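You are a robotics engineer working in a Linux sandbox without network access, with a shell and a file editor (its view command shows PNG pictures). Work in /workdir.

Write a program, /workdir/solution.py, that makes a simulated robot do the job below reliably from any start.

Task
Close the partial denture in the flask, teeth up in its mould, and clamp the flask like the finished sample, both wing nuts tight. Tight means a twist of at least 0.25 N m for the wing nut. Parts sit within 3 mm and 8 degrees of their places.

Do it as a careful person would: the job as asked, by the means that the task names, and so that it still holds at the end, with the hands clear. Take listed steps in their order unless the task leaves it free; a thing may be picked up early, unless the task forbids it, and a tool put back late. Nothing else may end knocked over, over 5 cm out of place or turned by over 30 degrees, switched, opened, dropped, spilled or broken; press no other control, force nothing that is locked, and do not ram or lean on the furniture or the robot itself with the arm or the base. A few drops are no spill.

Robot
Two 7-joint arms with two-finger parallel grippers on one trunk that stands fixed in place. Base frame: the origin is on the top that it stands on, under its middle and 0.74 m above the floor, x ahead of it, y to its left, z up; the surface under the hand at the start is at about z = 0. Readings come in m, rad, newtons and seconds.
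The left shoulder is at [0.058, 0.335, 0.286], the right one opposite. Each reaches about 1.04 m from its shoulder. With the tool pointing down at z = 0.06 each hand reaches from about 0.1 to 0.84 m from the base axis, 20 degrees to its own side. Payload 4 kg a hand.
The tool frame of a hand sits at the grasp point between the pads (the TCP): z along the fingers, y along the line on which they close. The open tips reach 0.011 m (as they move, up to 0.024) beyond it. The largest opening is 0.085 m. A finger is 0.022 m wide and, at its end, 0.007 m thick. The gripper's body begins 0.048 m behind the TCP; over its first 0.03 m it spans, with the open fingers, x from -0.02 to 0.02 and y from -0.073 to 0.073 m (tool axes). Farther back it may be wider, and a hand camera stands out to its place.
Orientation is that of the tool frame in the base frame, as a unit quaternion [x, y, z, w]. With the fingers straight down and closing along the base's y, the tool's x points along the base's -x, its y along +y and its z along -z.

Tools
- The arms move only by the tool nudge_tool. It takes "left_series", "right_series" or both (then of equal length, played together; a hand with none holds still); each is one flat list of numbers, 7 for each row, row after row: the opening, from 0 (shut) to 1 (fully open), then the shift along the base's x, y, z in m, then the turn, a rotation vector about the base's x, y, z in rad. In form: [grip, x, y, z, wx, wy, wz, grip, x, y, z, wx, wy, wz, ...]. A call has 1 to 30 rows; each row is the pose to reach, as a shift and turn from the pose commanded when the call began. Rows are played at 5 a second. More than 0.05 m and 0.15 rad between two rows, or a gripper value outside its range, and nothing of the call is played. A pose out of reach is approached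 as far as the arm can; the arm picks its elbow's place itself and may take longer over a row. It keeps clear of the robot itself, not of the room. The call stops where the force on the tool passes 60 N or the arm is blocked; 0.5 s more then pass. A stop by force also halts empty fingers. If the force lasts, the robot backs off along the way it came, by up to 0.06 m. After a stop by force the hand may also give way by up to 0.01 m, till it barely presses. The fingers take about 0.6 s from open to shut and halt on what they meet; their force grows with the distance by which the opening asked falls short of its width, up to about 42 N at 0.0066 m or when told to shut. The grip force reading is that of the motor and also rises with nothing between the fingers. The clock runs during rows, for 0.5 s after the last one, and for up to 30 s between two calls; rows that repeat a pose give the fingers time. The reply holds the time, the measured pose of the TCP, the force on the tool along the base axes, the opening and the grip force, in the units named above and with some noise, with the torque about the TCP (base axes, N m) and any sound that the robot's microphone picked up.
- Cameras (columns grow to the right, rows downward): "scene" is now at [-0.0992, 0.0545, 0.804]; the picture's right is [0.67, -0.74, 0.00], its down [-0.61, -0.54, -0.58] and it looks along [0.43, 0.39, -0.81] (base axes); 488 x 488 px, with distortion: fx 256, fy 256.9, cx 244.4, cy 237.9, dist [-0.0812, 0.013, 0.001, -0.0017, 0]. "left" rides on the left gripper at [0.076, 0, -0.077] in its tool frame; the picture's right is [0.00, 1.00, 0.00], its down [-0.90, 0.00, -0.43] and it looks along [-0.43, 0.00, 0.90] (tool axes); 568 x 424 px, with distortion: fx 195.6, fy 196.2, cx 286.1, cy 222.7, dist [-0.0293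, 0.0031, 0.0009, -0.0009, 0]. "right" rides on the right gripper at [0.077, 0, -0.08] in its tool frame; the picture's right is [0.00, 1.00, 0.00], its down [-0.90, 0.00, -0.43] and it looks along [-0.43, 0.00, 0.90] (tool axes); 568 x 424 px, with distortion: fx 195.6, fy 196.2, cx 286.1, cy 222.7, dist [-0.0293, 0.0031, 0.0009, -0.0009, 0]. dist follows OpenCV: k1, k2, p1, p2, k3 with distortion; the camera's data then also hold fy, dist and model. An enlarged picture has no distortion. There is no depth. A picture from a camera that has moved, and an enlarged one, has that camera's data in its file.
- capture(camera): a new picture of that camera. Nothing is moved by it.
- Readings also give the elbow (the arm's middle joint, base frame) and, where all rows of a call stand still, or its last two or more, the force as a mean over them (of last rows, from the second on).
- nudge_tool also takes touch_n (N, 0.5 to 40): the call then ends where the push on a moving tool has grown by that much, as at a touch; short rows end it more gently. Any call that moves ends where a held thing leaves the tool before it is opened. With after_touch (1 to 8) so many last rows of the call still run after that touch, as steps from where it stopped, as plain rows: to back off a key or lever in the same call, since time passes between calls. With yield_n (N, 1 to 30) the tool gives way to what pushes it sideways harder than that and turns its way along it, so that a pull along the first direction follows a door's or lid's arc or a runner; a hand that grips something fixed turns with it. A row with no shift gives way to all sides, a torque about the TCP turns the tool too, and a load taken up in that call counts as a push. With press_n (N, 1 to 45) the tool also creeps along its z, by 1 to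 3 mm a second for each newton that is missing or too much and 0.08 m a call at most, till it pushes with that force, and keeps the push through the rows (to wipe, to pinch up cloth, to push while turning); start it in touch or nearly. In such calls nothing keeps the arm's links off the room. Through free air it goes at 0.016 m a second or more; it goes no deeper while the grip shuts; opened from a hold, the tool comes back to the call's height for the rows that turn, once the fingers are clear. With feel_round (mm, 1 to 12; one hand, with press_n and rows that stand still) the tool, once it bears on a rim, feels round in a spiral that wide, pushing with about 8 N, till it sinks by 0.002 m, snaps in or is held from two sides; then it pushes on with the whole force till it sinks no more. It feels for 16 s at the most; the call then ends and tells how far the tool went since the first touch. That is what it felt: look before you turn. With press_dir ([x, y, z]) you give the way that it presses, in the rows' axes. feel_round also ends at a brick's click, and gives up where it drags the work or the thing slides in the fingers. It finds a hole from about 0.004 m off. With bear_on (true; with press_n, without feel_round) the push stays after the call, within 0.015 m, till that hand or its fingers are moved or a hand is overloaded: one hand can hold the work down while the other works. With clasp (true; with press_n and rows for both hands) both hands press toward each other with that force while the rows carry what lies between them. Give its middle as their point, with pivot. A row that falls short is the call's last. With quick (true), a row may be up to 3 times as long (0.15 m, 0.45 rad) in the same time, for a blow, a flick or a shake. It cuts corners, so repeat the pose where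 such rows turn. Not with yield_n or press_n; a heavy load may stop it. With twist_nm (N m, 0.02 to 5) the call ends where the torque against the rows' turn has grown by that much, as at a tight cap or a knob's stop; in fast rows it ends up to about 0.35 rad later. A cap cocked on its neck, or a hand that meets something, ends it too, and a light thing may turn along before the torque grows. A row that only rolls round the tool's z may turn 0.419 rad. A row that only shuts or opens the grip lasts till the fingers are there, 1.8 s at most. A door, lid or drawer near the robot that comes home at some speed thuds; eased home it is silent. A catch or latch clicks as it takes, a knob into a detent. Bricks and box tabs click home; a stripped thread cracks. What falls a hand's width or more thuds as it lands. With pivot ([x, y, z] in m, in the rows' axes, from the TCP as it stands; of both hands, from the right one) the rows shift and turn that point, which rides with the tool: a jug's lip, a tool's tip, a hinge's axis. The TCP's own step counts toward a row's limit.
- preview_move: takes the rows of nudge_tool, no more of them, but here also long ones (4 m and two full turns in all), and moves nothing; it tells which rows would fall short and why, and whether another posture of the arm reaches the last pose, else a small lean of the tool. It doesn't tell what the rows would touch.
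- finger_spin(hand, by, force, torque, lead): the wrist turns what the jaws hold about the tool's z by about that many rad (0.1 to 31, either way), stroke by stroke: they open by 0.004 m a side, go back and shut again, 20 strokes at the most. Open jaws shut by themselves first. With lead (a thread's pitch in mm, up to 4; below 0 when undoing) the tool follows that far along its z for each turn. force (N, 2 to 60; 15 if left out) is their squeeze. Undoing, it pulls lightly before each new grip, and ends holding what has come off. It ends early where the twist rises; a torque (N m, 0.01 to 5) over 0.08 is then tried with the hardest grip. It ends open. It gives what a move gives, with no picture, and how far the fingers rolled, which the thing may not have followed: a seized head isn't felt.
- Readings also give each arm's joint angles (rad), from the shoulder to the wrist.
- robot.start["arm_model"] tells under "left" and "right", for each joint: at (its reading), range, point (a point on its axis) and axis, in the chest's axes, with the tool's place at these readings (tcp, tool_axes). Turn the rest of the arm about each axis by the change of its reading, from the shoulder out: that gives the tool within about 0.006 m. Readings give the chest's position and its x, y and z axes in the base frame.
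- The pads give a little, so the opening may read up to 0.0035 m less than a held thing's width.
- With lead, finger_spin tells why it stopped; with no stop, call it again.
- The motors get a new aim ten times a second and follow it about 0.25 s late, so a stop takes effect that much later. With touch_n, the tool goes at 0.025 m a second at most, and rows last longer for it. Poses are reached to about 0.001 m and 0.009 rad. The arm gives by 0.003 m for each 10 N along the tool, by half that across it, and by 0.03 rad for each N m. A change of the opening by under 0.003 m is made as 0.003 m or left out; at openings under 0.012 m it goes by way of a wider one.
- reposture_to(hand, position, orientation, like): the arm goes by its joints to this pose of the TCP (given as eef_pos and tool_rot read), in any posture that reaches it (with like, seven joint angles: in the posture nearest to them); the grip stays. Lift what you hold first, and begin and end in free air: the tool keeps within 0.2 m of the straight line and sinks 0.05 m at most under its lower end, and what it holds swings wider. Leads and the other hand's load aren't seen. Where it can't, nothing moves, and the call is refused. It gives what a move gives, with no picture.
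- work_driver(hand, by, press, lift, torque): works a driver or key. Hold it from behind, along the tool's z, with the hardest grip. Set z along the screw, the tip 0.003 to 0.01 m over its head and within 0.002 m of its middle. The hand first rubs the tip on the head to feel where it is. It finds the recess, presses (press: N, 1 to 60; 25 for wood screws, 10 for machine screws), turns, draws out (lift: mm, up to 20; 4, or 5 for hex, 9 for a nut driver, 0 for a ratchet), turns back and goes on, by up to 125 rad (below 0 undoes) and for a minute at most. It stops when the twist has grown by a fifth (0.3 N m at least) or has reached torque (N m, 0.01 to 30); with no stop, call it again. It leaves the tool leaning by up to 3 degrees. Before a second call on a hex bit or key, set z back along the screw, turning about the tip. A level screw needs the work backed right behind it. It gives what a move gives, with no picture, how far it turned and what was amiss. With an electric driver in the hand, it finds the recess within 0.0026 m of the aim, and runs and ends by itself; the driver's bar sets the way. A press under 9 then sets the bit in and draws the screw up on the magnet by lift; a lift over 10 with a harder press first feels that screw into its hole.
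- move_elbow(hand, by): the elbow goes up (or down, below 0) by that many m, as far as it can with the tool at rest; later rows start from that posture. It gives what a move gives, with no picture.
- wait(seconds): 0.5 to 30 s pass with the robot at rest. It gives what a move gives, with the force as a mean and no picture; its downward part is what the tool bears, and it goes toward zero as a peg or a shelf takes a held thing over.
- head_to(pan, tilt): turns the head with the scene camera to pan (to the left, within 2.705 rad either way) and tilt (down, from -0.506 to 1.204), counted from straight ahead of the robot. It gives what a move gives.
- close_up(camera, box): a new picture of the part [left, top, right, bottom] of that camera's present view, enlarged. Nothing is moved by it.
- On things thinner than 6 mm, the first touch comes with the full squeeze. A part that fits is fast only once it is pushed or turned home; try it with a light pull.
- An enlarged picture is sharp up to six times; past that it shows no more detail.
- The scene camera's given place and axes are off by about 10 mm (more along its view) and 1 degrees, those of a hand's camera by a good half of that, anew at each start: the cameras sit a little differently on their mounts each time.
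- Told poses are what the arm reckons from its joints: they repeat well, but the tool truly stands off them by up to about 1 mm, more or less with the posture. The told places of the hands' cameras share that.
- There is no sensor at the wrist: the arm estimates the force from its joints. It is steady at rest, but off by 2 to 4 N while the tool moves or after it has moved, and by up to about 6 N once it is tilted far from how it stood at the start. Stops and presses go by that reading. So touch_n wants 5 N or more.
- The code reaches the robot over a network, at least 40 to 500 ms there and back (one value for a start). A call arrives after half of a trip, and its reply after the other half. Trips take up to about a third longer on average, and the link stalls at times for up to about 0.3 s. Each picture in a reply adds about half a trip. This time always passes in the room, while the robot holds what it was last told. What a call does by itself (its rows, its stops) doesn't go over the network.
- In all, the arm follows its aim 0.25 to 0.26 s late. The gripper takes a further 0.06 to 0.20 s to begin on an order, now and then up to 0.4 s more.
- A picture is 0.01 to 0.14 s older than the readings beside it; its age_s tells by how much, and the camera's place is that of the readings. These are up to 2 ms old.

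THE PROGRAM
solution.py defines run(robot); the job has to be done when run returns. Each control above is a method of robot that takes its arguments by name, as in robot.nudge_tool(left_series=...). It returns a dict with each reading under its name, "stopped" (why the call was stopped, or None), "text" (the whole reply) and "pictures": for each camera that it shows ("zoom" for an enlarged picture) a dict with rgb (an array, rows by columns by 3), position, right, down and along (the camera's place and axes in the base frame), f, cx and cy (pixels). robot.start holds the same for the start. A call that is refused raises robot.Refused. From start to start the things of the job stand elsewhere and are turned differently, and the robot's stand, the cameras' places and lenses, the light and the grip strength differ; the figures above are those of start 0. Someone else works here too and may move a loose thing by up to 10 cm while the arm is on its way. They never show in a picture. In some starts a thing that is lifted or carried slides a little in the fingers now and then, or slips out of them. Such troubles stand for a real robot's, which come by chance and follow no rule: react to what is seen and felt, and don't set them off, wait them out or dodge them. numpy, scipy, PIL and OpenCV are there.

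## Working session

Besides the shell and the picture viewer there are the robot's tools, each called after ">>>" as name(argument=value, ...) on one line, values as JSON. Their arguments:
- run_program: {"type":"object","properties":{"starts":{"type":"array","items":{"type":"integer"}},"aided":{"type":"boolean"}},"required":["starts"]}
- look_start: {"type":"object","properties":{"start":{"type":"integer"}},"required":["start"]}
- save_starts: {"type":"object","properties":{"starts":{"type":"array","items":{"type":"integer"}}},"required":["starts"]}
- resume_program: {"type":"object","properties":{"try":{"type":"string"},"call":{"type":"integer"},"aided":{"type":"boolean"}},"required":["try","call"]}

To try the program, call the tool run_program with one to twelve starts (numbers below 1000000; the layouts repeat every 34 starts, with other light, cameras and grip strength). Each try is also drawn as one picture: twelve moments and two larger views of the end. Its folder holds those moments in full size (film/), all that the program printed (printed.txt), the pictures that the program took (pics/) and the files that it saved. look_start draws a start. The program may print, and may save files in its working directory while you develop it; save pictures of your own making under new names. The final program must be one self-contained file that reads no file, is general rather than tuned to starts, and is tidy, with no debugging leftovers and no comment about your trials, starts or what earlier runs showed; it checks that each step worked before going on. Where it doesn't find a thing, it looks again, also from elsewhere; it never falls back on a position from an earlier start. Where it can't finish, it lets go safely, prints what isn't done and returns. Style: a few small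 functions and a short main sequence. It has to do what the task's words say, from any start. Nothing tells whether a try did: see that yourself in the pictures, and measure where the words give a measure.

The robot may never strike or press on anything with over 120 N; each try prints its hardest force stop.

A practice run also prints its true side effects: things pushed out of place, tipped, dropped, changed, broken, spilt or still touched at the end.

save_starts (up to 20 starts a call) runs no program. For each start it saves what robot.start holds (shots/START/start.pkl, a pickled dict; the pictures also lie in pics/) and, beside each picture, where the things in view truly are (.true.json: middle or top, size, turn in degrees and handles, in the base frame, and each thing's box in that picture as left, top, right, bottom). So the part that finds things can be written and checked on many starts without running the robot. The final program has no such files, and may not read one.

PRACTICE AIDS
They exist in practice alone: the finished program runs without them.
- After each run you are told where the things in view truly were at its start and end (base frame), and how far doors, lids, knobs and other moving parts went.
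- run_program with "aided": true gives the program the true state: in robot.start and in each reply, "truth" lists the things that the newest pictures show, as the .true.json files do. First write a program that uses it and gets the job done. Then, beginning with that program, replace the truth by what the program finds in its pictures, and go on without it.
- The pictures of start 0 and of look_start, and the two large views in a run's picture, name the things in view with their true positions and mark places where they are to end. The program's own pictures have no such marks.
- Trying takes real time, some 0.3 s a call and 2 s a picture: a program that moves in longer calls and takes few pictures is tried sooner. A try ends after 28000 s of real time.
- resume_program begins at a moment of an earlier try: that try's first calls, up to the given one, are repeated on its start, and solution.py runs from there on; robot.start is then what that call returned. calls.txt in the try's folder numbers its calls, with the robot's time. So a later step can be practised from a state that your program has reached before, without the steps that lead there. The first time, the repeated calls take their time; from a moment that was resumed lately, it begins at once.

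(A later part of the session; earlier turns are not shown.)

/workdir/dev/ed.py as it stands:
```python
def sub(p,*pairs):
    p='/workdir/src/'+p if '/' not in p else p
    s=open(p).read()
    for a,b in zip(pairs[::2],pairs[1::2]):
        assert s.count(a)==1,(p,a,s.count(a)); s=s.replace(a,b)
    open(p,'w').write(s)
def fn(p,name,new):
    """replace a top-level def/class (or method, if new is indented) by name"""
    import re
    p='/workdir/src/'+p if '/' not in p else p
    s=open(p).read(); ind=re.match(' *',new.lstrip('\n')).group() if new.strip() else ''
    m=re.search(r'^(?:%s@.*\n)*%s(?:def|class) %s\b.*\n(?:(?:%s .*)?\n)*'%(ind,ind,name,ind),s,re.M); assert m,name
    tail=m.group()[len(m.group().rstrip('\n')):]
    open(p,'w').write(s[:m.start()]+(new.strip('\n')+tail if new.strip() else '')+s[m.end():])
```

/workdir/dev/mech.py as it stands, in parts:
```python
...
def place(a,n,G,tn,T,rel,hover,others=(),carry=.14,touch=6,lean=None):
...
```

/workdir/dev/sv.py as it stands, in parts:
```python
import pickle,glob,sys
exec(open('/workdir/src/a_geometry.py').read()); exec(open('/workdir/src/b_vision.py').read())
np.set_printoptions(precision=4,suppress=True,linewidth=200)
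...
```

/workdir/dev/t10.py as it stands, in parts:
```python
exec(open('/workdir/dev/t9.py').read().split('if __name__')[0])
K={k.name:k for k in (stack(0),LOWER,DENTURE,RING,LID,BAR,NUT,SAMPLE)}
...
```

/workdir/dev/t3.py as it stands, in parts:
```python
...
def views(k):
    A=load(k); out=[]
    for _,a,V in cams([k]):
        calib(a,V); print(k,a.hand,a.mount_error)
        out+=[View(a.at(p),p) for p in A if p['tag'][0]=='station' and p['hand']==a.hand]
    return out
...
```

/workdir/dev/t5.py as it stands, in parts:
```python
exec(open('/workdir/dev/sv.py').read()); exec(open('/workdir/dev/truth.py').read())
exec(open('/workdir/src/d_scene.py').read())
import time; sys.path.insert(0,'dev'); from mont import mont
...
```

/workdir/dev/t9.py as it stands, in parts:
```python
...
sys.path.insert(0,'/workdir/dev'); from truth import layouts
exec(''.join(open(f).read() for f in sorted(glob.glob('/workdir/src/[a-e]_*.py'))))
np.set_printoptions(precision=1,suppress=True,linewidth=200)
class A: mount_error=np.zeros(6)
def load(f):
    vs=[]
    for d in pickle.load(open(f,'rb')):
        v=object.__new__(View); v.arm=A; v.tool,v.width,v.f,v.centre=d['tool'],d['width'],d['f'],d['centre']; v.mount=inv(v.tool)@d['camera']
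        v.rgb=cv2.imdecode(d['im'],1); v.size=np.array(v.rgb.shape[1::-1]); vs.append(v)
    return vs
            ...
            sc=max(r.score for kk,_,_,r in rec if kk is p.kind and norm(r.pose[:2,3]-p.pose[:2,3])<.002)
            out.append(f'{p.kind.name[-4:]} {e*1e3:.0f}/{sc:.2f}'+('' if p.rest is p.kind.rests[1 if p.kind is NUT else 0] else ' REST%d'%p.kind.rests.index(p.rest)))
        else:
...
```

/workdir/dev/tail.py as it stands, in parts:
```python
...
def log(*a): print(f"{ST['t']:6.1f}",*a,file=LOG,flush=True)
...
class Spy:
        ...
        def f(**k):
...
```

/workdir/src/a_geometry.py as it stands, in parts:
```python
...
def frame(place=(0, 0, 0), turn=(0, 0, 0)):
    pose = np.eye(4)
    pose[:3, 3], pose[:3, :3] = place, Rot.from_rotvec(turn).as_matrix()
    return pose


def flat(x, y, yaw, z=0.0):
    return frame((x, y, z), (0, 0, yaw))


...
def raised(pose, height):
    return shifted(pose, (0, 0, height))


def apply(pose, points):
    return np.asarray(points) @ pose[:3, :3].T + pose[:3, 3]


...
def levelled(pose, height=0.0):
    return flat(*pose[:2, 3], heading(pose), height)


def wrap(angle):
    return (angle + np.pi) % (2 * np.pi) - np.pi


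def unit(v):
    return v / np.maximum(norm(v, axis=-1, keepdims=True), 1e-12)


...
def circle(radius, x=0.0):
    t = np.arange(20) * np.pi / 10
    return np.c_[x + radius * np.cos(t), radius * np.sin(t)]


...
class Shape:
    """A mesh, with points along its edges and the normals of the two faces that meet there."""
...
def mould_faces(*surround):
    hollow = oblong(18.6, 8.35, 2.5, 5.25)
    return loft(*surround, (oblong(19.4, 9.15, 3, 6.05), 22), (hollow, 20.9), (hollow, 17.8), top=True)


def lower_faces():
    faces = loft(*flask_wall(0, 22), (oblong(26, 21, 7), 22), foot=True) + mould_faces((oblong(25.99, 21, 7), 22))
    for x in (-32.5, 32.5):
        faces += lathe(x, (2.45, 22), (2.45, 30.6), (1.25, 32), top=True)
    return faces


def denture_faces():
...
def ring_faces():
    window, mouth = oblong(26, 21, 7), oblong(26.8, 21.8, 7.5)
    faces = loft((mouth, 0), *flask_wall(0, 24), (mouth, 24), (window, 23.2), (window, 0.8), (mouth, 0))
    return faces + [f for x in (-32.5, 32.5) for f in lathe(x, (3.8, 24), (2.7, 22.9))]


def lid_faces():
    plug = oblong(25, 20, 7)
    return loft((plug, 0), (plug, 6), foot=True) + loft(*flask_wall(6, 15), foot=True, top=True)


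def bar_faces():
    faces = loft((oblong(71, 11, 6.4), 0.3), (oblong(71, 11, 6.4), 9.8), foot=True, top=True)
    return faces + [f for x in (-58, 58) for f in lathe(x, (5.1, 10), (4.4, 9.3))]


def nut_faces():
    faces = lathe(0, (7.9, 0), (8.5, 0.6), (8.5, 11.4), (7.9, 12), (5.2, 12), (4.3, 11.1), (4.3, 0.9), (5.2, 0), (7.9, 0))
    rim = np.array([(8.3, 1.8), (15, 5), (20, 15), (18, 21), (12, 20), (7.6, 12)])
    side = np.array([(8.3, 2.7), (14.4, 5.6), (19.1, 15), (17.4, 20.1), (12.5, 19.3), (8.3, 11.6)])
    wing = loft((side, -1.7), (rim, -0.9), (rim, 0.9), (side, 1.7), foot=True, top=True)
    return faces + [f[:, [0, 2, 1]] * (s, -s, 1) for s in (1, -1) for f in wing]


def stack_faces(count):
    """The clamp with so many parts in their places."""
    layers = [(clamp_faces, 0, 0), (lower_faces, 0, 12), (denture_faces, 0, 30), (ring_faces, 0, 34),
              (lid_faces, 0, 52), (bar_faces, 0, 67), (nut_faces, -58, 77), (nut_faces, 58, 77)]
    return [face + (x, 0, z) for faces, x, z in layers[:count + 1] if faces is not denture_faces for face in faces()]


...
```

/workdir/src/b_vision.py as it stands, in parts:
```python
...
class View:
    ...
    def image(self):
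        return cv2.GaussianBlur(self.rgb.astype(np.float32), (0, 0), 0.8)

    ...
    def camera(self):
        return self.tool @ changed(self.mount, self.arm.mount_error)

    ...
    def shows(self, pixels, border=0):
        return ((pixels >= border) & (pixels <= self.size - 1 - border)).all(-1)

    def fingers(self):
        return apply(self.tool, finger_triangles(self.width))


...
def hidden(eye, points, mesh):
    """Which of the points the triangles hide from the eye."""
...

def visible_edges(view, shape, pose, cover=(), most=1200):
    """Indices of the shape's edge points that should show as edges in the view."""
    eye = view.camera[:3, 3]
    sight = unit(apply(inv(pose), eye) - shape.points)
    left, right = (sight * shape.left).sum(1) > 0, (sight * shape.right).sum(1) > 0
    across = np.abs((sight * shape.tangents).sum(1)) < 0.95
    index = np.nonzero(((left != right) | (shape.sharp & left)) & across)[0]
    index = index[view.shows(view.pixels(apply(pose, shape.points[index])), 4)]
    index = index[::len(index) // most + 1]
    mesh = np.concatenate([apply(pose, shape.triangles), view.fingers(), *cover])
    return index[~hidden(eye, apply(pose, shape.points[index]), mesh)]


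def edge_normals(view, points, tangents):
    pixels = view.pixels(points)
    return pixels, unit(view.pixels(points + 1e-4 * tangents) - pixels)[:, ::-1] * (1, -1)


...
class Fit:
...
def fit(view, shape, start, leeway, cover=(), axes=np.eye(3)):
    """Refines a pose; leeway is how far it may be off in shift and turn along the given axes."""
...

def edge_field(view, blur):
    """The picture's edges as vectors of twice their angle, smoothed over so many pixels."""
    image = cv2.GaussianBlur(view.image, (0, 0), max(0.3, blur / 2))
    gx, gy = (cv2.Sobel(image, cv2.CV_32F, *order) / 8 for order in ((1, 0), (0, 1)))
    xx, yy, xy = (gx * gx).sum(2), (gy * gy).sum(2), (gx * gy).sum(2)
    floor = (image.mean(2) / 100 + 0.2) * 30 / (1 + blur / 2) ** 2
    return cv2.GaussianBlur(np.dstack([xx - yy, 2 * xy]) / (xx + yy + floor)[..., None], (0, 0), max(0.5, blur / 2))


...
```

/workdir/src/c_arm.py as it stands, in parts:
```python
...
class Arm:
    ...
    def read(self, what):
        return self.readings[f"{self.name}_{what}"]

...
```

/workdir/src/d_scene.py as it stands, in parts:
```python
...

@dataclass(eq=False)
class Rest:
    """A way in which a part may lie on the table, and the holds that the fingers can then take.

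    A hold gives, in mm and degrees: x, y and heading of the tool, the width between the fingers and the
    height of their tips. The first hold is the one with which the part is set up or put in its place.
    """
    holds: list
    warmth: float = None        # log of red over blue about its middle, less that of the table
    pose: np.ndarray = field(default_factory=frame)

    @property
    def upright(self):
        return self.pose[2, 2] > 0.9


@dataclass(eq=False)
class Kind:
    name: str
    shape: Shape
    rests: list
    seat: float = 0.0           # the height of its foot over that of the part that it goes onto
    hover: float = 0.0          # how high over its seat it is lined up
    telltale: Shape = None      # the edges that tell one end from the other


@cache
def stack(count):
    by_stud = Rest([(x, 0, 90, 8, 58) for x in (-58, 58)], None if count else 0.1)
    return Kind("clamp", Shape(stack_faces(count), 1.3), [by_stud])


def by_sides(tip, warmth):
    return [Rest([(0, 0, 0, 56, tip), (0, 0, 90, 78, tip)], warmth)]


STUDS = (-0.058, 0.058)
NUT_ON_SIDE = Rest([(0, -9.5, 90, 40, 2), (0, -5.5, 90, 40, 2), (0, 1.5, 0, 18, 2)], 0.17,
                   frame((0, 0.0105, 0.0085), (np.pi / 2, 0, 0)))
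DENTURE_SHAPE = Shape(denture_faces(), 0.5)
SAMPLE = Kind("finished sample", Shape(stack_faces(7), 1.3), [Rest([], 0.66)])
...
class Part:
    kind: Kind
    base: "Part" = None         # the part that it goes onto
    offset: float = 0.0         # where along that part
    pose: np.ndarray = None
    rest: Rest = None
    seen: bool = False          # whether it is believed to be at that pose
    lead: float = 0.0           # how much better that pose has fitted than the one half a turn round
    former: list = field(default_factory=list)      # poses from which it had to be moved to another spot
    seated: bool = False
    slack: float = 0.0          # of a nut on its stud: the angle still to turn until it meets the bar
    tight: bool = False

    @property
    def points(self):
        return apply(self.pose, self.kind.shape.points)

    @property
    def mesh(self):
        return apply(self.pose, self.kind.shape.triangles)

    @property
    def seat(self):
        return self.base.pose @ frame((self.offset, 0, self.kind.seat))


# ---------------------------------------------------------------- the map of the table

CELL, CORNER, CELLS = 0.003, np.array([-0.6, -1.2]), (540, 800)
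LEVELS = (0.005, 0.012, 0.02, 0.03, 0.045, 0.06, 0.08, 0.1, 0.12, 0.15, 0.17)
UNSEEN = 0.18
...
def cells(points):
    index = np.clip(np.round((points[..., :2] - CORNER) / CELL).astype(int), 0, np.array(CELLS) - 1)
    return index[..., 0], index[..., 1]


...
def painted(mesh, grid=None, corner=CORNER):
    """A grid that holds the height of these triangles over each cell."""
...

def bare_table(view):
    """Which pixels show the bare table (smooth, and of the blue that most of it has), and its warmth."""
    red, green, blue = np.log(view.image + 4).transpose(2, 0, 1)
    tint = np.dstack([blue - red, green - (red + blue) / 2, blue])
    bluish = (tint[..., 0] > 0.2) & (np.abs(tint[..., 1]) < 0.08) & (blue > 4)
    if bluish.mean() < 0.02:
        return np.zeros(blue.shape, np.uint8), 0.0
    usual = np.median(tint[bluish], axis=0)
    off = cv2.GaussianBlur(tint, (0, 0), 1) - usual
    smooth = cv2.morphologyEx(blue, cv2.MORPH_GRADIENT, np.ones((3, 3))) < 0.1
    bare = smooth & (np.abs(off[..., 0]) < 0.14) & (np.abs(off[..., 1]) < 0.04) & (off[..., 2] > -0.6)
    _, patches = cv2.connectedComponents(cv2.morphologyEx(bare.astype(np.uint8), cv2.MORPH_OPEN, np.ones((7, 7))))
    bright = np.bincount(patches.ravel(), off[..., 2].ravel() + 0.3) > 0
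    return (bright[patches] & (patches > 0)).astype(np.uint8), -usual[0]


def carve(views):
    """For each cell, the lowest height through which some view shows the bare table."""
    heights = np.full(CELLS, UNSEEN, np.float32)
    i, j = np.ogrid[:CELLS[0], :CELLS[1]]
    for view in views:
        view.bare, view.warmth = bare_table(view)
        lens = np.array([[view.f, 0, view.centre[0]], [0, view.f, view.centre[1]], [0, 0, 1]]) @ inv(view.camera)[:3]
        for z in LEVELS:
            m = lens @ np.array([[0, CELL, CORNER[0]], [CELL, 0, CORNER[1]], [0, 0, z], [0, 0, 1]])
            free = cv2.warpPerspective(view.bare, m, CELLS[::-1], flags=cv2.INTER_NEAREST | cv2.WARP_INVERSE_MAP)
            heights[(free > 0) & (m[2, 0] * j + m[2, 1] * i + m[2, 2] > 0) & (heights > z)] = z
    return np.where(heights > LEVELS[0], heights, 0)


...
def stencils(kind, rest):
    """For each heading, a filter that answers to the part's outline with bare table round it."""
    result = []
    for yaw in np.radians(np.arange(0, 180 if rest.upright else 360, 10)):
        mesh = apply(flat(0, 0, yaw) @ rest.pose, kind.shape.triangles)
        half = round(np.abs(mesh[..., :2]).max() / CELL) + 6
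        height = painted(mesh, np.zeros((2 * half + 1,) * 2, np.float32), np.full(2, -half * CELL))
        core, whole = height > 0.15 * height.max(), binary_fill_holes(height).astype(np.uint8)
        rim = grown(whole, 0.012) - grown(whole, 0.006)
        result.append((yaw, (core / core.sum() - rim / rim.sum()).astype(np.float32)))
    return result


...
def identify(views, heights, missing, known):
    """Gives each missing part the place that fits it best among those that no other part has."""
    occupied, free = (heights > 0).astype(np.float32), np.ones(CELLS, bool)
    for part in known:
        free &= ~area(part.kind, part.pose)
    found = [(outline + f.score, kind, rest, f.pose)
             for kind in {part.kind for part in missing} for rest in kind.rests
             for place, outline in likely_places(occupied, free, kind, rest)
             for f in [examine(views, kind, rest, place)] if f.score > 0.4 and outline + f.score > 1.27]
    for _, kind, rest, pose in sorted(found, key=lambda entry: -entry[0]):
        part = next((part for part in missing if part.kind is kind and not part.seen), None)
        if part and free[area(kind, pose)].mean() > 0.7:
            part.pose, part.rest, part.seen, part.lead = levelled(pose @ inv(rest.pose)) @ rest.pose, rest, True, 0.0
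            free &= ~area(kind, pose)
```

View /workdir/dev/m.png

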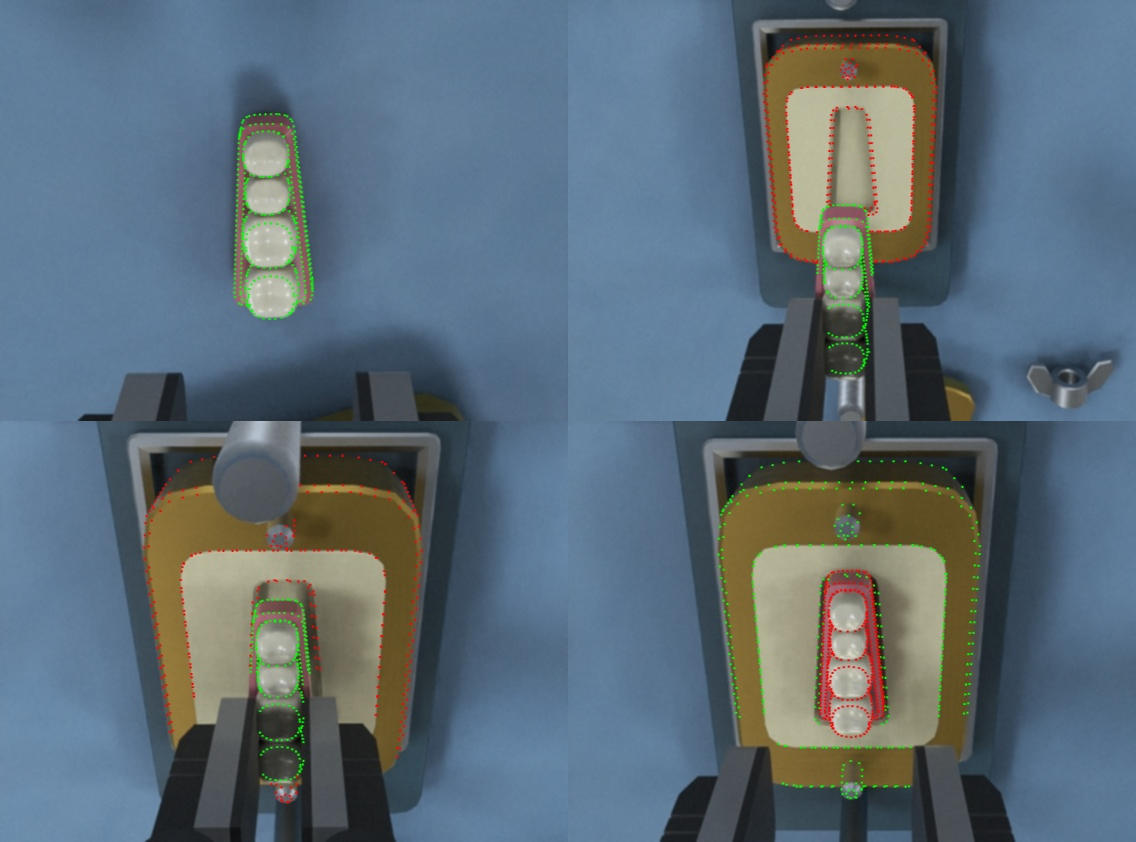

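```bash
cd /workdir && grep -v -E "preview|STATE" runs/030_start20/log.txt | awk '($1>=458 && $1<=515)||($1>=611 && $1<=660)' | sed -e "s/LOST.*'sure bar'/LOST/" | cut -c1-210; grep -E "turn " runs/030_start5/log.txt | awk '{printf "%s:%s/%s/%s ",$1,$3,$5,$7}' | fold -w 200; grep -c . runs/030_start20/calls.txt; grep preview: runs/030_start20/log.txt | cut -c1-200 | awk 'NR%25==1'
```

```text
 458.4     reply move_elbow ['left hand out of reach, approached as far as the arm can: row 1']
 458.4   at left [265.8 613.3 329.9 | 144.1 -0.1 179.9] [-20.   6.  38.  97.  -3.  78. -85.] elbow 0.7
 485.9   at right [-42.4 -384.1 79.6 | 85.1 -45.0 -179.9] [ -68.   64.   72.  137.  -30.   59. -105.] elbow 0.47
 485.9   o031 wing nut 0.60 [-32.0 -371.4 8.6 | -94.4 0.0 90.0] err [ 0.5 -0.6 -0.4] yaw -0 tilt 90
 492.5 LOST, [0.275, -0.132, 0.072], 0), ('wing nut', [0.22, -0.308, 0.009], 90), ('wing nut', [-0.044, -0.371, 0.009], 90)]
 492.5     reply nudge_tool ['stopped in row 3 (right hand): the held thing left the tool; the commanded pose is now the measured one']
 492.5 PRINT Trouble: the wing nut slipped out of the fingers
 499.8   at right [-200.5 -564.6 330.3 | 131.8 -0.3 180.0] [-72.  14.  83.  98. -14.  81. -71.] elbow 0.69
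 501.5 IDENT 6 views
 501.5     wing nut [-34.9 -363.7 8.5 | -48.2 0.0 90.0] err [ 1.3  0.3 -0.5] yaw 1 tilt 90
 513.1   at right [265.6 -612.9 329.3 | -143.9 0.1 -179.9] [ -7.   7.  53.  98.  -6.  78. -82.] elbow 0.7
 616.4   at left [451.7 529.0 84.0 | 51.7 0.2 179.8] [-21.  34.   9. 106.  -8.  41. -17.] elbow 0.63
 616.4   o034 wing nut 0.52 [452.6 527.8 0.0 | -127.7 0.0 -0.0] err [ 0.6  0.8 -0.5] yaw 1 tilt 0
 625.0   picked w 0.0168
 627.1 LOST, [0.275, -0.132, 0.072], 0), ('wing nut', [0.22, -0.308, 0.009], 90), ('wing nut', [0.488, 0.45, 0.011], 0)]
 627.1     reply nudge_tool ['stopped in row 7 (left hand): the held thing left the tool; the commanded pose is now the measured one']
 627.1 PRINT Trouble: the wing nut slipped out of the fingers
 634.3   at left [362.7 155.4 330.2 | 60.1 -0.2 -179.7] [ 34.   6.   5.  96.  -0.  78. -89.] elbow 0.7
 641.0   at left [402.5 402.3 329.7 | 101.8 0.0 179.7] [ 10.   5.  24.  97.  -2.  78. -87.] elbow 0.71
 642.1 IDENT 12 views
 642.1     wing nut [486.8 450.5 0.0 | 69.2 0.0 0.0] err [-1.2  0.5 -0.5] yaw 179 tilt 0
 652.4   at left [486.5 450.4 84.2 | 69.5 0.3 -179.9] [ -6.  35.  15. 105. -13.  42. -42.] elbow 0.63
 652.4   o035 wing nut 0.61 [487.6 450.1 0.0 | 71.0 -0.0 0.0] err [-0.4  0.1 -0.5] yaw 181 tilt 0
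 659.9   picked w 0.0168
432.7:74/2085/-0.09 445.0:179/1906/-0.05 458.7:180/1725/-0.14 471.3:180/1549/0.04 483.8:180/1367/-0.09 495.9:180/1187/0.16 508.1:180/1010/-0.03 522.3:180/827/-0.02 536.8:180/647/0.03 550.6:180/470/-0.
08 562.7:180/288/0.19 574.8:180/111/0.04 586.9:81/29/-0.15 651.8:58/2100/0.04 665.8:180/1920/-0.11 678.8:180/1741/0.02 693.1:180/1561/0.01 706.9:180/1381/0.04 720.5:180/1201/0.01 733.3:180/1020/-0.07 
745.4:180/842/-0.09 757.5:180/662/-0.05 768.7:180/483/-0.02 780.8:180/304/-0.1 791.6:180/125/0.0 804.0:97/28/-0.13 817.9:14/17/0.08 819.3:14/4/0.05 820.7:14/-10/-0.02 835.0:14/15/-0.02 836.3:14/1/-0.2
6 837.7:14/-13/0.24 856.8:14/-24/0.17 858.3:14/-38/0.2 859.6:14/-51/0.31 873.8:14/-23/0.12 875.2:14/-36/0.45 876.6:14/-49/0.41 885.4:14/-53/0.61 886.8:14/-67/0.77 900.9:14/-56/0.63 902.3:14/-69/0.64 846
 119.0     preview: left hand would fall short: row 14 (row 14: the arm would meet the other arm; short by 0.005 m and 0.0 rad; another posture of the arm reaches the last pose)
 458.4     preview: right hand would fall short: row 19, 20, 21, 22, 23, 24, 25, 26, 27, 28, 29, 30 (row 19: joint 6, 7 at its end (1 is at the shoulder); short by 0.058 m and 0.122 rad; another postu
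 458.4     preview: right hand would fall short: row 25, 26, 27, 28, 29, 30 (row 25: joint 6, 7 at its end (1 is at the shoulder); short by 0.031 m and 0.035 rad; another posture of the arm reaches th
 458.4     preview: right hand would fall short: row 26, 27, 28, 29, 30 (row 26: the arm would meet the robot's body; short by 0.038 m and 0.122 rad; another posture of the arm reaches the last pose)
```

```bash
cd /workdir && grep -v -E "preview|STATE| at " runs/030_start20/log.txt | awk '($1>=1040)' | sed -e 's/tilt 0//; s/err.*yaw/yaw/' | cut -c1-110
```

```text
1044.3   turn 180 slack 368 T 0.03 F [-3.5, 0.0, -1.1] w 0.0168 tw -97
1049.7   o066 sure bar 0.62 [283.9 -124.3 66.8 | -78.5 0.0 -0.0] yaw 1 
1049.7   o066 wing nut 0.58 [295.1 -181.1 78.6 | 18.6 -0.1 -0.1] yaw -0 
1057.1   turn 180 slack 187 T 0.0 F [-0.2, -2.4, -2.6] w 0.0168 tw -96
1061.6   o067 sure bar 0.62 [284.1 -124.4 66.8 | -78.3 0.0 -0.1] yaw -0 
1061.6   o067 wing nut 0.66 [295.4 -181.0 77.9 | -161.5 0.1 -0.0] yaw -1 
1068.7   turn 158 slack 29 T 0.04 F [-2.9, -0.7, -1.5] w 0.0168 tw -74
1072.8   o068 sure bar 0.62 [284.4 -124.3 66.8 | -78.2 0.0 -0.1] yaw -0 
1072.8   o068 wing nut 0.57 [295.9 -181.0 77.4 | 42.4 -0.1 -0.0] yaw 1 
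1078.5   turn 14 slack 17 T -0.13 F [1.0, 1.1, -0.2] w 0.0168 tw 72
1079.8   turn 14 slack 3 T 0.0 F [0.2, 0.8, -0.8] w 0.0168 tw 58
1081.1   turn 14 slack -11 T -0.02 F [-0.4, -2.3, -1.2] w 0.0168 tw 44
1085.7   o069 sure bar 0.68 [284.2 -124.1 66.8 | -78.1 -0.0 -0.1] yaw -0 
1085.7   o069 wing nut 0.48 [272.3 -67.3 77.9 | 41.2 -0.0 0.1] yaw 179 
1094.5   turn 14 slack 16 T 0.03 F [2.0, -2.3, -1.9] w 0.0168 tw 68
1095.8   turn 14 slack 2 T 0.14 F [1.7, -1.8, 0.7] w 0.0168 tw 54
1097.1   turn 14 slack -12 T 0.19 F [3.0, -2.5, 1.0] w 0.0168 tw 40
1102.0   o070 sure bar 0.65 [284.9 -124.3 66.8 | -78.2 0.1 -0.1] yaw -0 
1102.0   o070 wing nut 0.52 [296.2 -181.1 77.2 | 0.3 -0.1 0.6] yaw 0 
1110.8   turn 14 slack -25 T 0.13 F [-0.9, -0.8, -0.6] w 0.0168 tw 31
1112.1   turn 14 slack -39 T 0.25 F [-2.5, -0.3, -1.7] w 0.0168 tw 17
1113.4   turn 14 slack -52 T 0.35 F [-0.4, 1.2, -0.7] w 0.0171 tw 3
1118.0   o071 sure bar 0.63 [285.1 -124.3 66.8 | -78.1 -0.0 -0.0] yaw -0 
1118.0   o071 wing nut 0.48 [272.8 -67.7 77.6 | 2.0 0.1 0.3] yaw 179 
1124.8   turn 14 slack -23 T 0.18 F [-0.3, -2.0, -2.2] w 0.0168 tw 29
1126.1   turn 14 slack -37 T 0.4 F [-1.7, -3.2, -0.9] w 0.0171 tw 16
1127.4   turn 14 slack -50 T 0.48 F [-0.6, 0.1, -0.9] w 0.0175 tw 2
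1129.8   o072 sure bar 0.68 [285.9 -124.8 66.9 | -79.1 -0.0 -0.0] yaw -0 
1129.8   o072 wing nut 0.52 [274.3 -67.6 77.1 | -30.0 -0.1 0.1] yaw 180 
1135.6   turn 14 slack -54 T 0.71 F [0.7, 1.2, -0.8] w 0.0175 tw -3
1136.9   turn 14 slack -67 T 0.76 F [4.0, 1.4, 0.2] w 0.0175 tw -16
1141.3   o073 sure bar 0.72 [286.3 -124.5 67.1 | -81.2 0.0 -0.0] yaw -0 
1141.3   o073 wing nut 0.49 [294.5 -181.8 77.3 | -35.0 -0.0 0.1] yaw -0 
1150.5   turn 14 slack -56 T 0.72 F [-1.6, 1.2, -1.2] w 0.0175 tw -4
1151.8   turn 14 slack -70 T 0.51 F [-2.8, 1.8, -0.9] w 0.0171 tw -18
1153.7 PRINT The denture is closed in the flask, and both wing nuts are tight.
```

```bash
cd /workdir && cp -r src src_bak5 && cat > /tmp/e.py <<'EOF'
exec(open('dev/ed.py').read())
# ---- parts
s=open('src/d_scene.py').read()
a=s.index('@dataclass(eq=False)\nclass Rest'); b=s.index('@dataclass(eq=False)\nclass Part')
s=s[:a]+'''@dataclass(eq=False)
class Rest:
    """A way in which a part usually lies on the table."""
    warmth: float = None        # log of red over blue about its middle, less that of the table
    pose: np.ndarray = field(default_factory=frame)


@dataclass(eq=False)
class Kind:
    """Each hold is the axis along which the fingers close, the point between their pads and the width there (mm).

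    The first hold is the one with which the part is put in its place.
    """
    name: str
    shape: Shape
    holds: list
    rests: list
    seat: float = 0.0           # the height of its foot over that of the part that it goes onto
    hover: float = 0.0          # how high over its seat it is lined up
    telltale: Shape = None      # the edges that tell one end from the other


@cache
def stack(count):
    by_stud = [(X, (x, 0, 63), 8) for x in (-58, 58)]
    return Kind("clamp", Shape(stack_faces(count), 1.3), by_stud, [Rest(None if count else 0.1)])


def by_walls(z):
    return [(Y, (0, 0, z), 56), (X, (0, 0, z), 78), *[(Y, (x, 0, z + 4), 56) for x in (-21, 21)],
            *[(X, (0, y, z + 4), 78) for y in (-11, 11)]]


X, Y, Z = range(3)
STUDS = (-0.058, 0.058)
DENTURE_SHAPE = Shape(denture_faces(), 0.5)
SAMPLE = Kind("finished sample", Shape(stack_faces(7), 1.3), [], [Rest(0.66)])
LOWER = Kind("lower flask half", Shape(lower_faces(), 0.9), by_walls(12), [Rest(0.58)], 0.012, 0.008,
             Shape(mould_faces(), 0.5))
DENTURE = Kind("denture", DENTURE_SHAPE, [(Y, (6, 0, 13), 10), (X, (0, 0, 5), 36), (Z, (4, 0, 7.5), 15)], [Rest(0.48)],
               0.0183, 0.009, DENTURE_SHAPE)
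RING = Kind("flask ring", Shape(ring_faces(), 0.9), by_walls(11), [Rest(0.15)], 0.022, 0.014)
LID = Kind("flask lid", Shape(lid_faces(), 0.7), by_walls(12), [Rest(1.28)], 0.018, 0.01)
BAR = Kind("pressure bar", Shape(bar_faces(), 0.8), [(Y, (x, 0, 7), 22) for x in (0, -40, 40)], [Rest(0.33)], 0.067, 0.034)
NUT = Kind("wing nut", Shape(nut_faces(), 0.5),
           [(Y, (0, 0, 10), 17), (X, (0, 0, 20), 40), (X, (0, 0, 16), 40), (Z, (0, 0, 9), 18)],
           [Rest(0.25), Rest(0.17, frame((0, 0.0105, 0.0085), (np.pi / 2, 0, 0)))], 0.0175, 0.015)
ON_TABLE = (0.01, 0.01, 0.0002, 0.002, 0.002, 0.2)


def resting(shape, turn):
    """The pose of a shape that is so turned and touches the table."""
    pose = frame(turn=turn)
    return raised(pose, max(0, -apply(pose, shape.points)[:, 2].min()))


def attitude(shape, pose):
    """The shape laid squarely on the table, with the same side up as it has at this pose."""
    axis = np.abs(pose[2, :3]).argmax()
    up = np.eye(3)[axis] * np.sign(pose[2, axis])
    return resting(shape, np.cross(up, (0, 0, np.pi / 2)) + (np.pi * (up[2] < 0), 0, 0))


'''+s[b:]
open('src/d_scene.py','w').write(s)
sub('d_scene.py',"    rest: Rest = None\n","",
"    tight: bool = False\n","    twists: list = field(default_factory=list)      # felt while it was tightened\n",
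'''        return self.base.pose @ frame((self.offset, 0, self.kind.seat))
''','''        return self.base.pose @ frame((self.offset, 0, self.kind.seat))

    @property
    def seats(self):
        turns = {NUT: (np.pi / 2, -np.pi / 2), DENTURE: (0,)}.get(self.kind, (0, np.pi))
        return [self.seat @ flat(0, 0, turn) for turn in turns]
''',"180 if rest.upright else 360","180 if upright(rest.pose) else 360",
"part.pose, part.rest, part.seen, part.lead = levelled(pose @ inv(rest.pose)) @ rest.pose, rest, True, 0.0","part.pose, part.seen, part.lead = levelled(pose @ inv(rest.pose)) @ rest.pose, True, 0.0",
'''    for view in views:
        view.bare, view.warmth = bare_table(view)
''','''    blues = {arm: table_blue([view for view in views if view.arm is arm]) for arm in {view.arm for view in views}}
    for view in views:
        view.bare, view.warmth = bare_table(view, blues[view.arm])
''')
fn('d_scene.py','bare_table','''
def tints(view):
    """Each pixel's blue over red, its green over both and its brightness, as logs; and whether it is smooth there."""
    red, green, blue = np.log(view.image + 4).transpose(2, 0, 1)
    return (np.dstack([blue - red, green - (red + blue) / 2, blue]),
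            cv2.morphologyEx(blue, cv2.MORPH_GRADIENT, np.ones((3, 3))) < 0.1)


def table_blue(views):
    """The table is the bluest of the large plain things: how blue it is in one camera's views."""
    plain = [tint[smooth & (np.abs(tint[..., 1]) < 0.1) & (tint[..., 2] > 4), 0][::20] for tint, smooth in map(tints, views)]
    return np.percentile(np.concatenate(plain), 80)


def bare_table(view, blue):
    """Which pixels show the bare table, and how warm its colour is."""
    tint, smooth = tints(view)
    bluish = (np.abs(tint[..., 0] - blue) < 0.18) & (np.abs(tint[..., 1]) < 0.1) & (tint[..., 2] > 4)
    if bluish.mean() < 0.02:
        return np.zeros(smooth.shape, np.uint8), -blue
    usual = np.median(tint[bluish], axis=0)
    off = cv2.GaussianBlur(tint, (0, 0), 1) - usual
    bare = smooth & (np.abs(off[..., 0]) < 0.14) & (np.abs(off[..., 1]) < 0.04) & (off[..., 2] > -0.6)
    _, patches = cv2.connectedComponents(cv2.morphologyEx(bare.astype(np.uint8), cv2.MORPH_OPEN, np.ones((7, 7))))
    bright = np.bincount(patches.ravel(), off[..., 2].ravel() + 0.3) > 0
    return (bright[patches] & (patches > 0)).astype(np.uint8), -usual[0]
''')
sub('a_geometry.py','''def wrap(angle):''','''def upright(pose):
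    return pose[2, 2] > 0.8


def wrap(angle):''')
# ---- vision
fn('b_vision.py','visible_edges','''
def facing_edges(view, shape, pose):
    """Indices of the shape's edge points that show as edges in the view unless something hides them."""
    sight = unit(apply(inv(pose), view.camera[:3, 3]) - shape.points)
    left, right, along = (np.einsum("ij,ij->i", sight, v) for v in (shape.left, shape.right, shape.tangents))
    return np.nonzero((((left > 0) != (right > 0)) | (shape.sharp & (left > 0))) & (np.abs(along) < 0.95))[0]


def visible_edges(view, shape, pose, cover=(), most=1200):
    index = facing_edges(view, shape, pose)
    index = index[view.shows(view.pixels(apply(pose, shape.points[index])), 4)]
    index = index[::len(index) // most + 1]
    mesh = np.concatenate([apply(pose, shape.triangles), view.fingers(), *cover])
    return index[~hidden(view.camera[:3, 3], apply(pose, shape.points[index]), mesh)]
''')
fn('b_vision.py','edge_field','''
def slopes(image):
    """Each pixel's edge as a vector of twice its angle, and its squared strength against the brightness."""
    gx, gy = (cv2.Sobel(image, cv2.CV_32F, *order) / 8 for order in ((1, 0), (0, 1)))
    xx, yy, xy = (gx * gx).sum(2), (gy * gy).sum(2), (gx * gy).sum(2)
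    return np.dstack([xx - yy, 2 * xy]) / (xx + yy + 1e-6)[..., None], (xx + yy) / (image.mean(2) / 100 + 0.2)


def edge_field(view, blur):
    """The picture's edges as vectors of twice their angle, smoothed over so many pixels."""
    doubled, strength = slopes(cv2.GaussianBlur(view.image, (0, 0), max(0.3, blur / 2)))
    weight = strength / (strength + 30 / (1 + blur / 2) ** 2)
    return cv2.GaussianBlur(doubled * weight[..., None], (0, 0), max(0.5, blur / 2))
''')
open('src/d_scene.py','a').write('''

# ---------------------------------------------------------------- finding a part that may lie anyhow

WAYS = 12       # the directions of edges that are told apart


def new_edges(view, known):
    """For each direction, how far (m) each pixel is from an edge that the known things do not explain."""
    doubled, strength = slopes(view.image)
    angle = np.arctan2(doubled[..., 1], doubled[..., 0]) / 2
    edges = cv2.Canny(*[(10 * np.sqrt(strength) * f(angle)).astype(np.int16) for f in (np.cos, np.sin)], 30, 55, L2gradient=True)
    meshes = [thing.mesh for thing in known]
    for i, thing in enumerate(known):
        shape, cover = thing.kind.shape, meshes[:i] + meshes[i + 1:]
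        pose = fit(view, shape, thing.pose, (0.001, 0.001, 0.0002, 0.002, 0.002, 0.02), cover).pose
        for pixel in view.pixels(apply(pose, shape.points[visible_edges(view, shape, pose, cover, 5000)])):
            cv2.circle(edges, pixel.round().astype(int).tolist(), 2, 0, -1)
    return np.array([cv2.distanceTransform(((edges == 0) | (np.cos(2 * (angle - way)) < 0.85)).astype(np.uint8), cv2.DIST_L2, 3)
                     for way in np.arange(WAYS) * np.pi / WAYS]) * view.camera[2, 3] / view.f


def nearness(view, shape, index, poses, reach):
    """For each of some poses that are much alike, how near the given edge points come to new edges."""
    points, pose = shape.points[index], poses[len(poses) // 2]
    _, normals = edge_normals(view, apply(pose, points), shape.tangents[index] @ pose[:3, :3].T)
    ways = np.round(np.arctan2(normals[:, 1], normals[:, 0]) * WAYS / np.pi).astype(int) % WAYS
    pixels = np.clip(view.pixels(points @ poses[:, :3, :3].transpose(0, 2, 1) + poses[:, None, :3, 3]) + 0.5, 0, view.size - 1)
    return 1 / (1 + (view.gaps[ways, pixels[..., 1].astype(int), pixels[..., 0].astype(int)] / reach) ** 2)


def best_pose(views, shape, poses, reach, indices):
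    scores = np.hstack([nearness(view, shape, index, poses, reach) for view, index in zip(views, indices)]).mean(1)
    return Fit(poses[scores.argmax()], scores.max())


def some_edges(views, shape, pose, most):
    return [index[::len(index) // most + 1] for index in (facing_edges(view, shape, pose) for view in views)]


def landings(views, shape, places, support, dice):
    """For many attitudes, most of them near to square, the best place at which to lie on what is there."""
    middle, points = shape.points.mean(0), shape.points[::len(shape.points) // 150]
    sides = np.array([(0, 0, 0), (2, 0, 0), (1, 0, 0), (-1, 0, 0), (0, 1, 0), (0, -1, 0)]) * np.pi / 2
    for side in dice.choice(sides, 1500, p=(0.3, 0.2, 0.17, 0.17, 0.08, 0.08)):
        tilt = dice.normal(size=3) * dice.choice((0, 0.12, 0.4), 3) * (1, 1, 0)
        turn = flat(0, 0, dice.uniform(0, 2 * np.pi)) @ frame(turn=tilt) @ frame(turn=side) @ frame(-middle)
        poses, body = np.tile(turn, (len(places), 1, 1)), apply(turn, points)
        poses[:, :3, 3] += np.c_[places, (support[cells(places[:, None] + body[:, :2])] - body[:, 2]).max(1)]
        yield best_pose(views, shape, poses, 0.003, some_edges(views, shape, poses[len(poses) // 2], 40))


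def climb(views, shape, pose, reach, indices, dice):
    """The best of many poses near this one."""
    middle = shape.points.mean(0)
    radius = norm(shape.points - middle, axis=1).mean()
    for spread in reach * np.array([1.5, 1, 0.6, 0.4]):
        steps, noise = np.tile(np.eye(4), (120, 1, 1)), dice.normal(size=(119, 6)) * (dice.random((119, 6)) < 0.6) * spread
        steps[1:, :3, 3], steps[1:, :3, :3] = noise[:, :3], Rot.from_rotvec(noise[:, 3:] / radius).as_matrix()
        found = best_pose(views, shape, pose @ frame(middle) @ steps @ frame(-middle), reach, indices)
        pose = found.pose
    return found


def distinct(shape, fits, count):
    """The best fits, no two of them alike."""
    kept, corners = [], shape.points[::len(shape.points) // 8]
    for found in sorted(fits, key=lambda f: -f.score):
        if len(kept) < count and all(np.abs(apply(found.pose, corners) - apply(f.pose, corners)).max() > 0.004 for f in kept):
            kept.append(found)
    return kept


def find_anyhow(views, shape, places, known):
    """The pose, at one of the places and on top of the known things, that explains most of the new edges."""
    dice, cover, middle = np.random.default_rng(0), [thing.mesh for thing in known], shape.points.mean(0)
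    for view in views:
        view.gaps = new_edges(view, known)

    def settle(pose):
        for reach in (0.002, 0.0012, 0.0007):
            pose = climb(views, shape, pose, reach, [visible_edges(view, shape, pose, cover, 200) for view in views], dice).pose
        near = np.hstack([nearness(view, shape, visible_edges(view, shape, pose, cover, 5000), pose[None], 0.0007)[0]
                          for view in views])
        return Fit(pose, (near - 0.25).sum() / sum(len(facing_edges(view, shape, frame(pose[:3, 3]))) for view in views))

    support = cv2.erode(painted(np.concatenate(cover)), np.ones((3, 3))) if cover else np.zeros(CELLS)
    fits = list(landings(views, shape, places, support, dice))
    for count, reach in ((200, 0.003), (60, 0.002)):
        fits = [climb(views, shape, f.pose, reach, some_edges(views, shape, f.pose, 80), dice) for f in distinct(shape, fits, count)]
    best = max((settle(f.pose) for f in distinct(shape, fits, 12)), key=lambda f: f.score)
    twins = [best.pose @ frame(middle, np.pi * axis) @ frame(-middle) for axis in np.eye(3)]
    return max([best, *map(settle, twins)], key=lambda f: f.score)
''')
EOF
python /tmp/e.py && sed -i 's/class A: mount_error=np.zeros(6)/class A: mount_error=np.zeros(6)\nclass B(A): pass/; s/v.arm=A;/v.arm=A if d.get("arm",None)=="left" or ("arm" not in d and len(vs)<split) else B;/' dev/t9.py && python - <<'EOF'
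s=open('/workdir/dev/t9.py').read()
s=s.replace("""    vs=[]
    for d in pickle.load(open(f,'rb')):""","""    vs=[]; D=pickle.load(open(f,'rb'))
    split=next((i for i,d in enumerate(D) if abs(norm(d['tool'][:2,3]-(.06,.33))-.35)>.01),len(D))
    for d in D:""").replace("+('' if p.rest is p.kind.rests[1 if p.kind is NUT else 0] else ' REST%d'%p.kind.rests.index(p.rest))","")
s=s.replace("[a-e]_*.py","[a-d]_*.py")
open('/workdir/dev/t9.py','w').write(s)
EOF
ls runs/*/views1.pkl; python dev/t9.py runs/030_start25/views1.pkl runs/030_start5/views1.pkl runs/030_start20/views1.pkl runs/029_start*/views1.pkl
```

```text
runs/025_start0/views1.pkl
runs/026_start0/views1.pkl
runs/026_start1/views1.pkl
runs/026_start2/views1.pkl
runs/028_start0/views1.pkl
runs/028_start10/views1.pkl
runs/028_start11/views1.pkl
runs/028_start12/views1.pkl
runs/028_start2/views1.pkl
runs/028_start3/views1.pkl
runs/028_start4/views1.pkl
runs/028_start5/views1.pkl
runs/028_start6/views1.pkl
runs/028_start7/views1.pkl
runs/028_start8/views1.pkl
runs/028_start9/views1.pkl
runs/029_start0/views1.pkl
runs/029_start3/views1.pkl
runs/030_start20/views1.pkl
runs/030_start25/views1.pkl
runs/030_start5/views1.pkl
030_start25/views1.pkl 42 18s lamp 1/0.52 | half 2/0.69 | ture 0/0.68 | ring 1/0.68 |  lid 0/0.73 |  bar 1/0.47 |  nut 1/0.72 |  nut 1/0.66 | mple 0/0.58
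030_start5/views1.pkl 48 16s lamp 1/0.59 | half 2/0.73 | ture 2/0.65 | ring 1/0.73 |  lid 1/0.72 |  bar 2/0.63 |  nut 1/0.64 |  nut 1/0.66 | mple 2/0.50
030_start20/views1.pkl 54 15s lamp 4/0.54 | half 2/0.73 | ture 2/0.64 | ring 2/0.70 |  lid 1/0.73 |  bar 2/0.42 |  nut 1/0.72 |  nut 1/0.55 | mple 1/0.56
029_start0/views1.pkl 48 16s lamp 4/0.64 | half 4/0.71 | ture 3/0.62 | ring 3/0.61 |  lid 3/0.66 |  bar 3/0.69 |  nut 4/0.54 |  nut 4/0.55 | mple 2/0.44
029_start3/views1.pkl 24 16s lamp 2/0.56 | half 2/0.72 | ture 1/0.58 | ring 1/0.58 |  lid 1/0.71 |  bar 2/0.63 |  nut 1/0.62 |  nut 1/0.60 | mple 0/0.42
```

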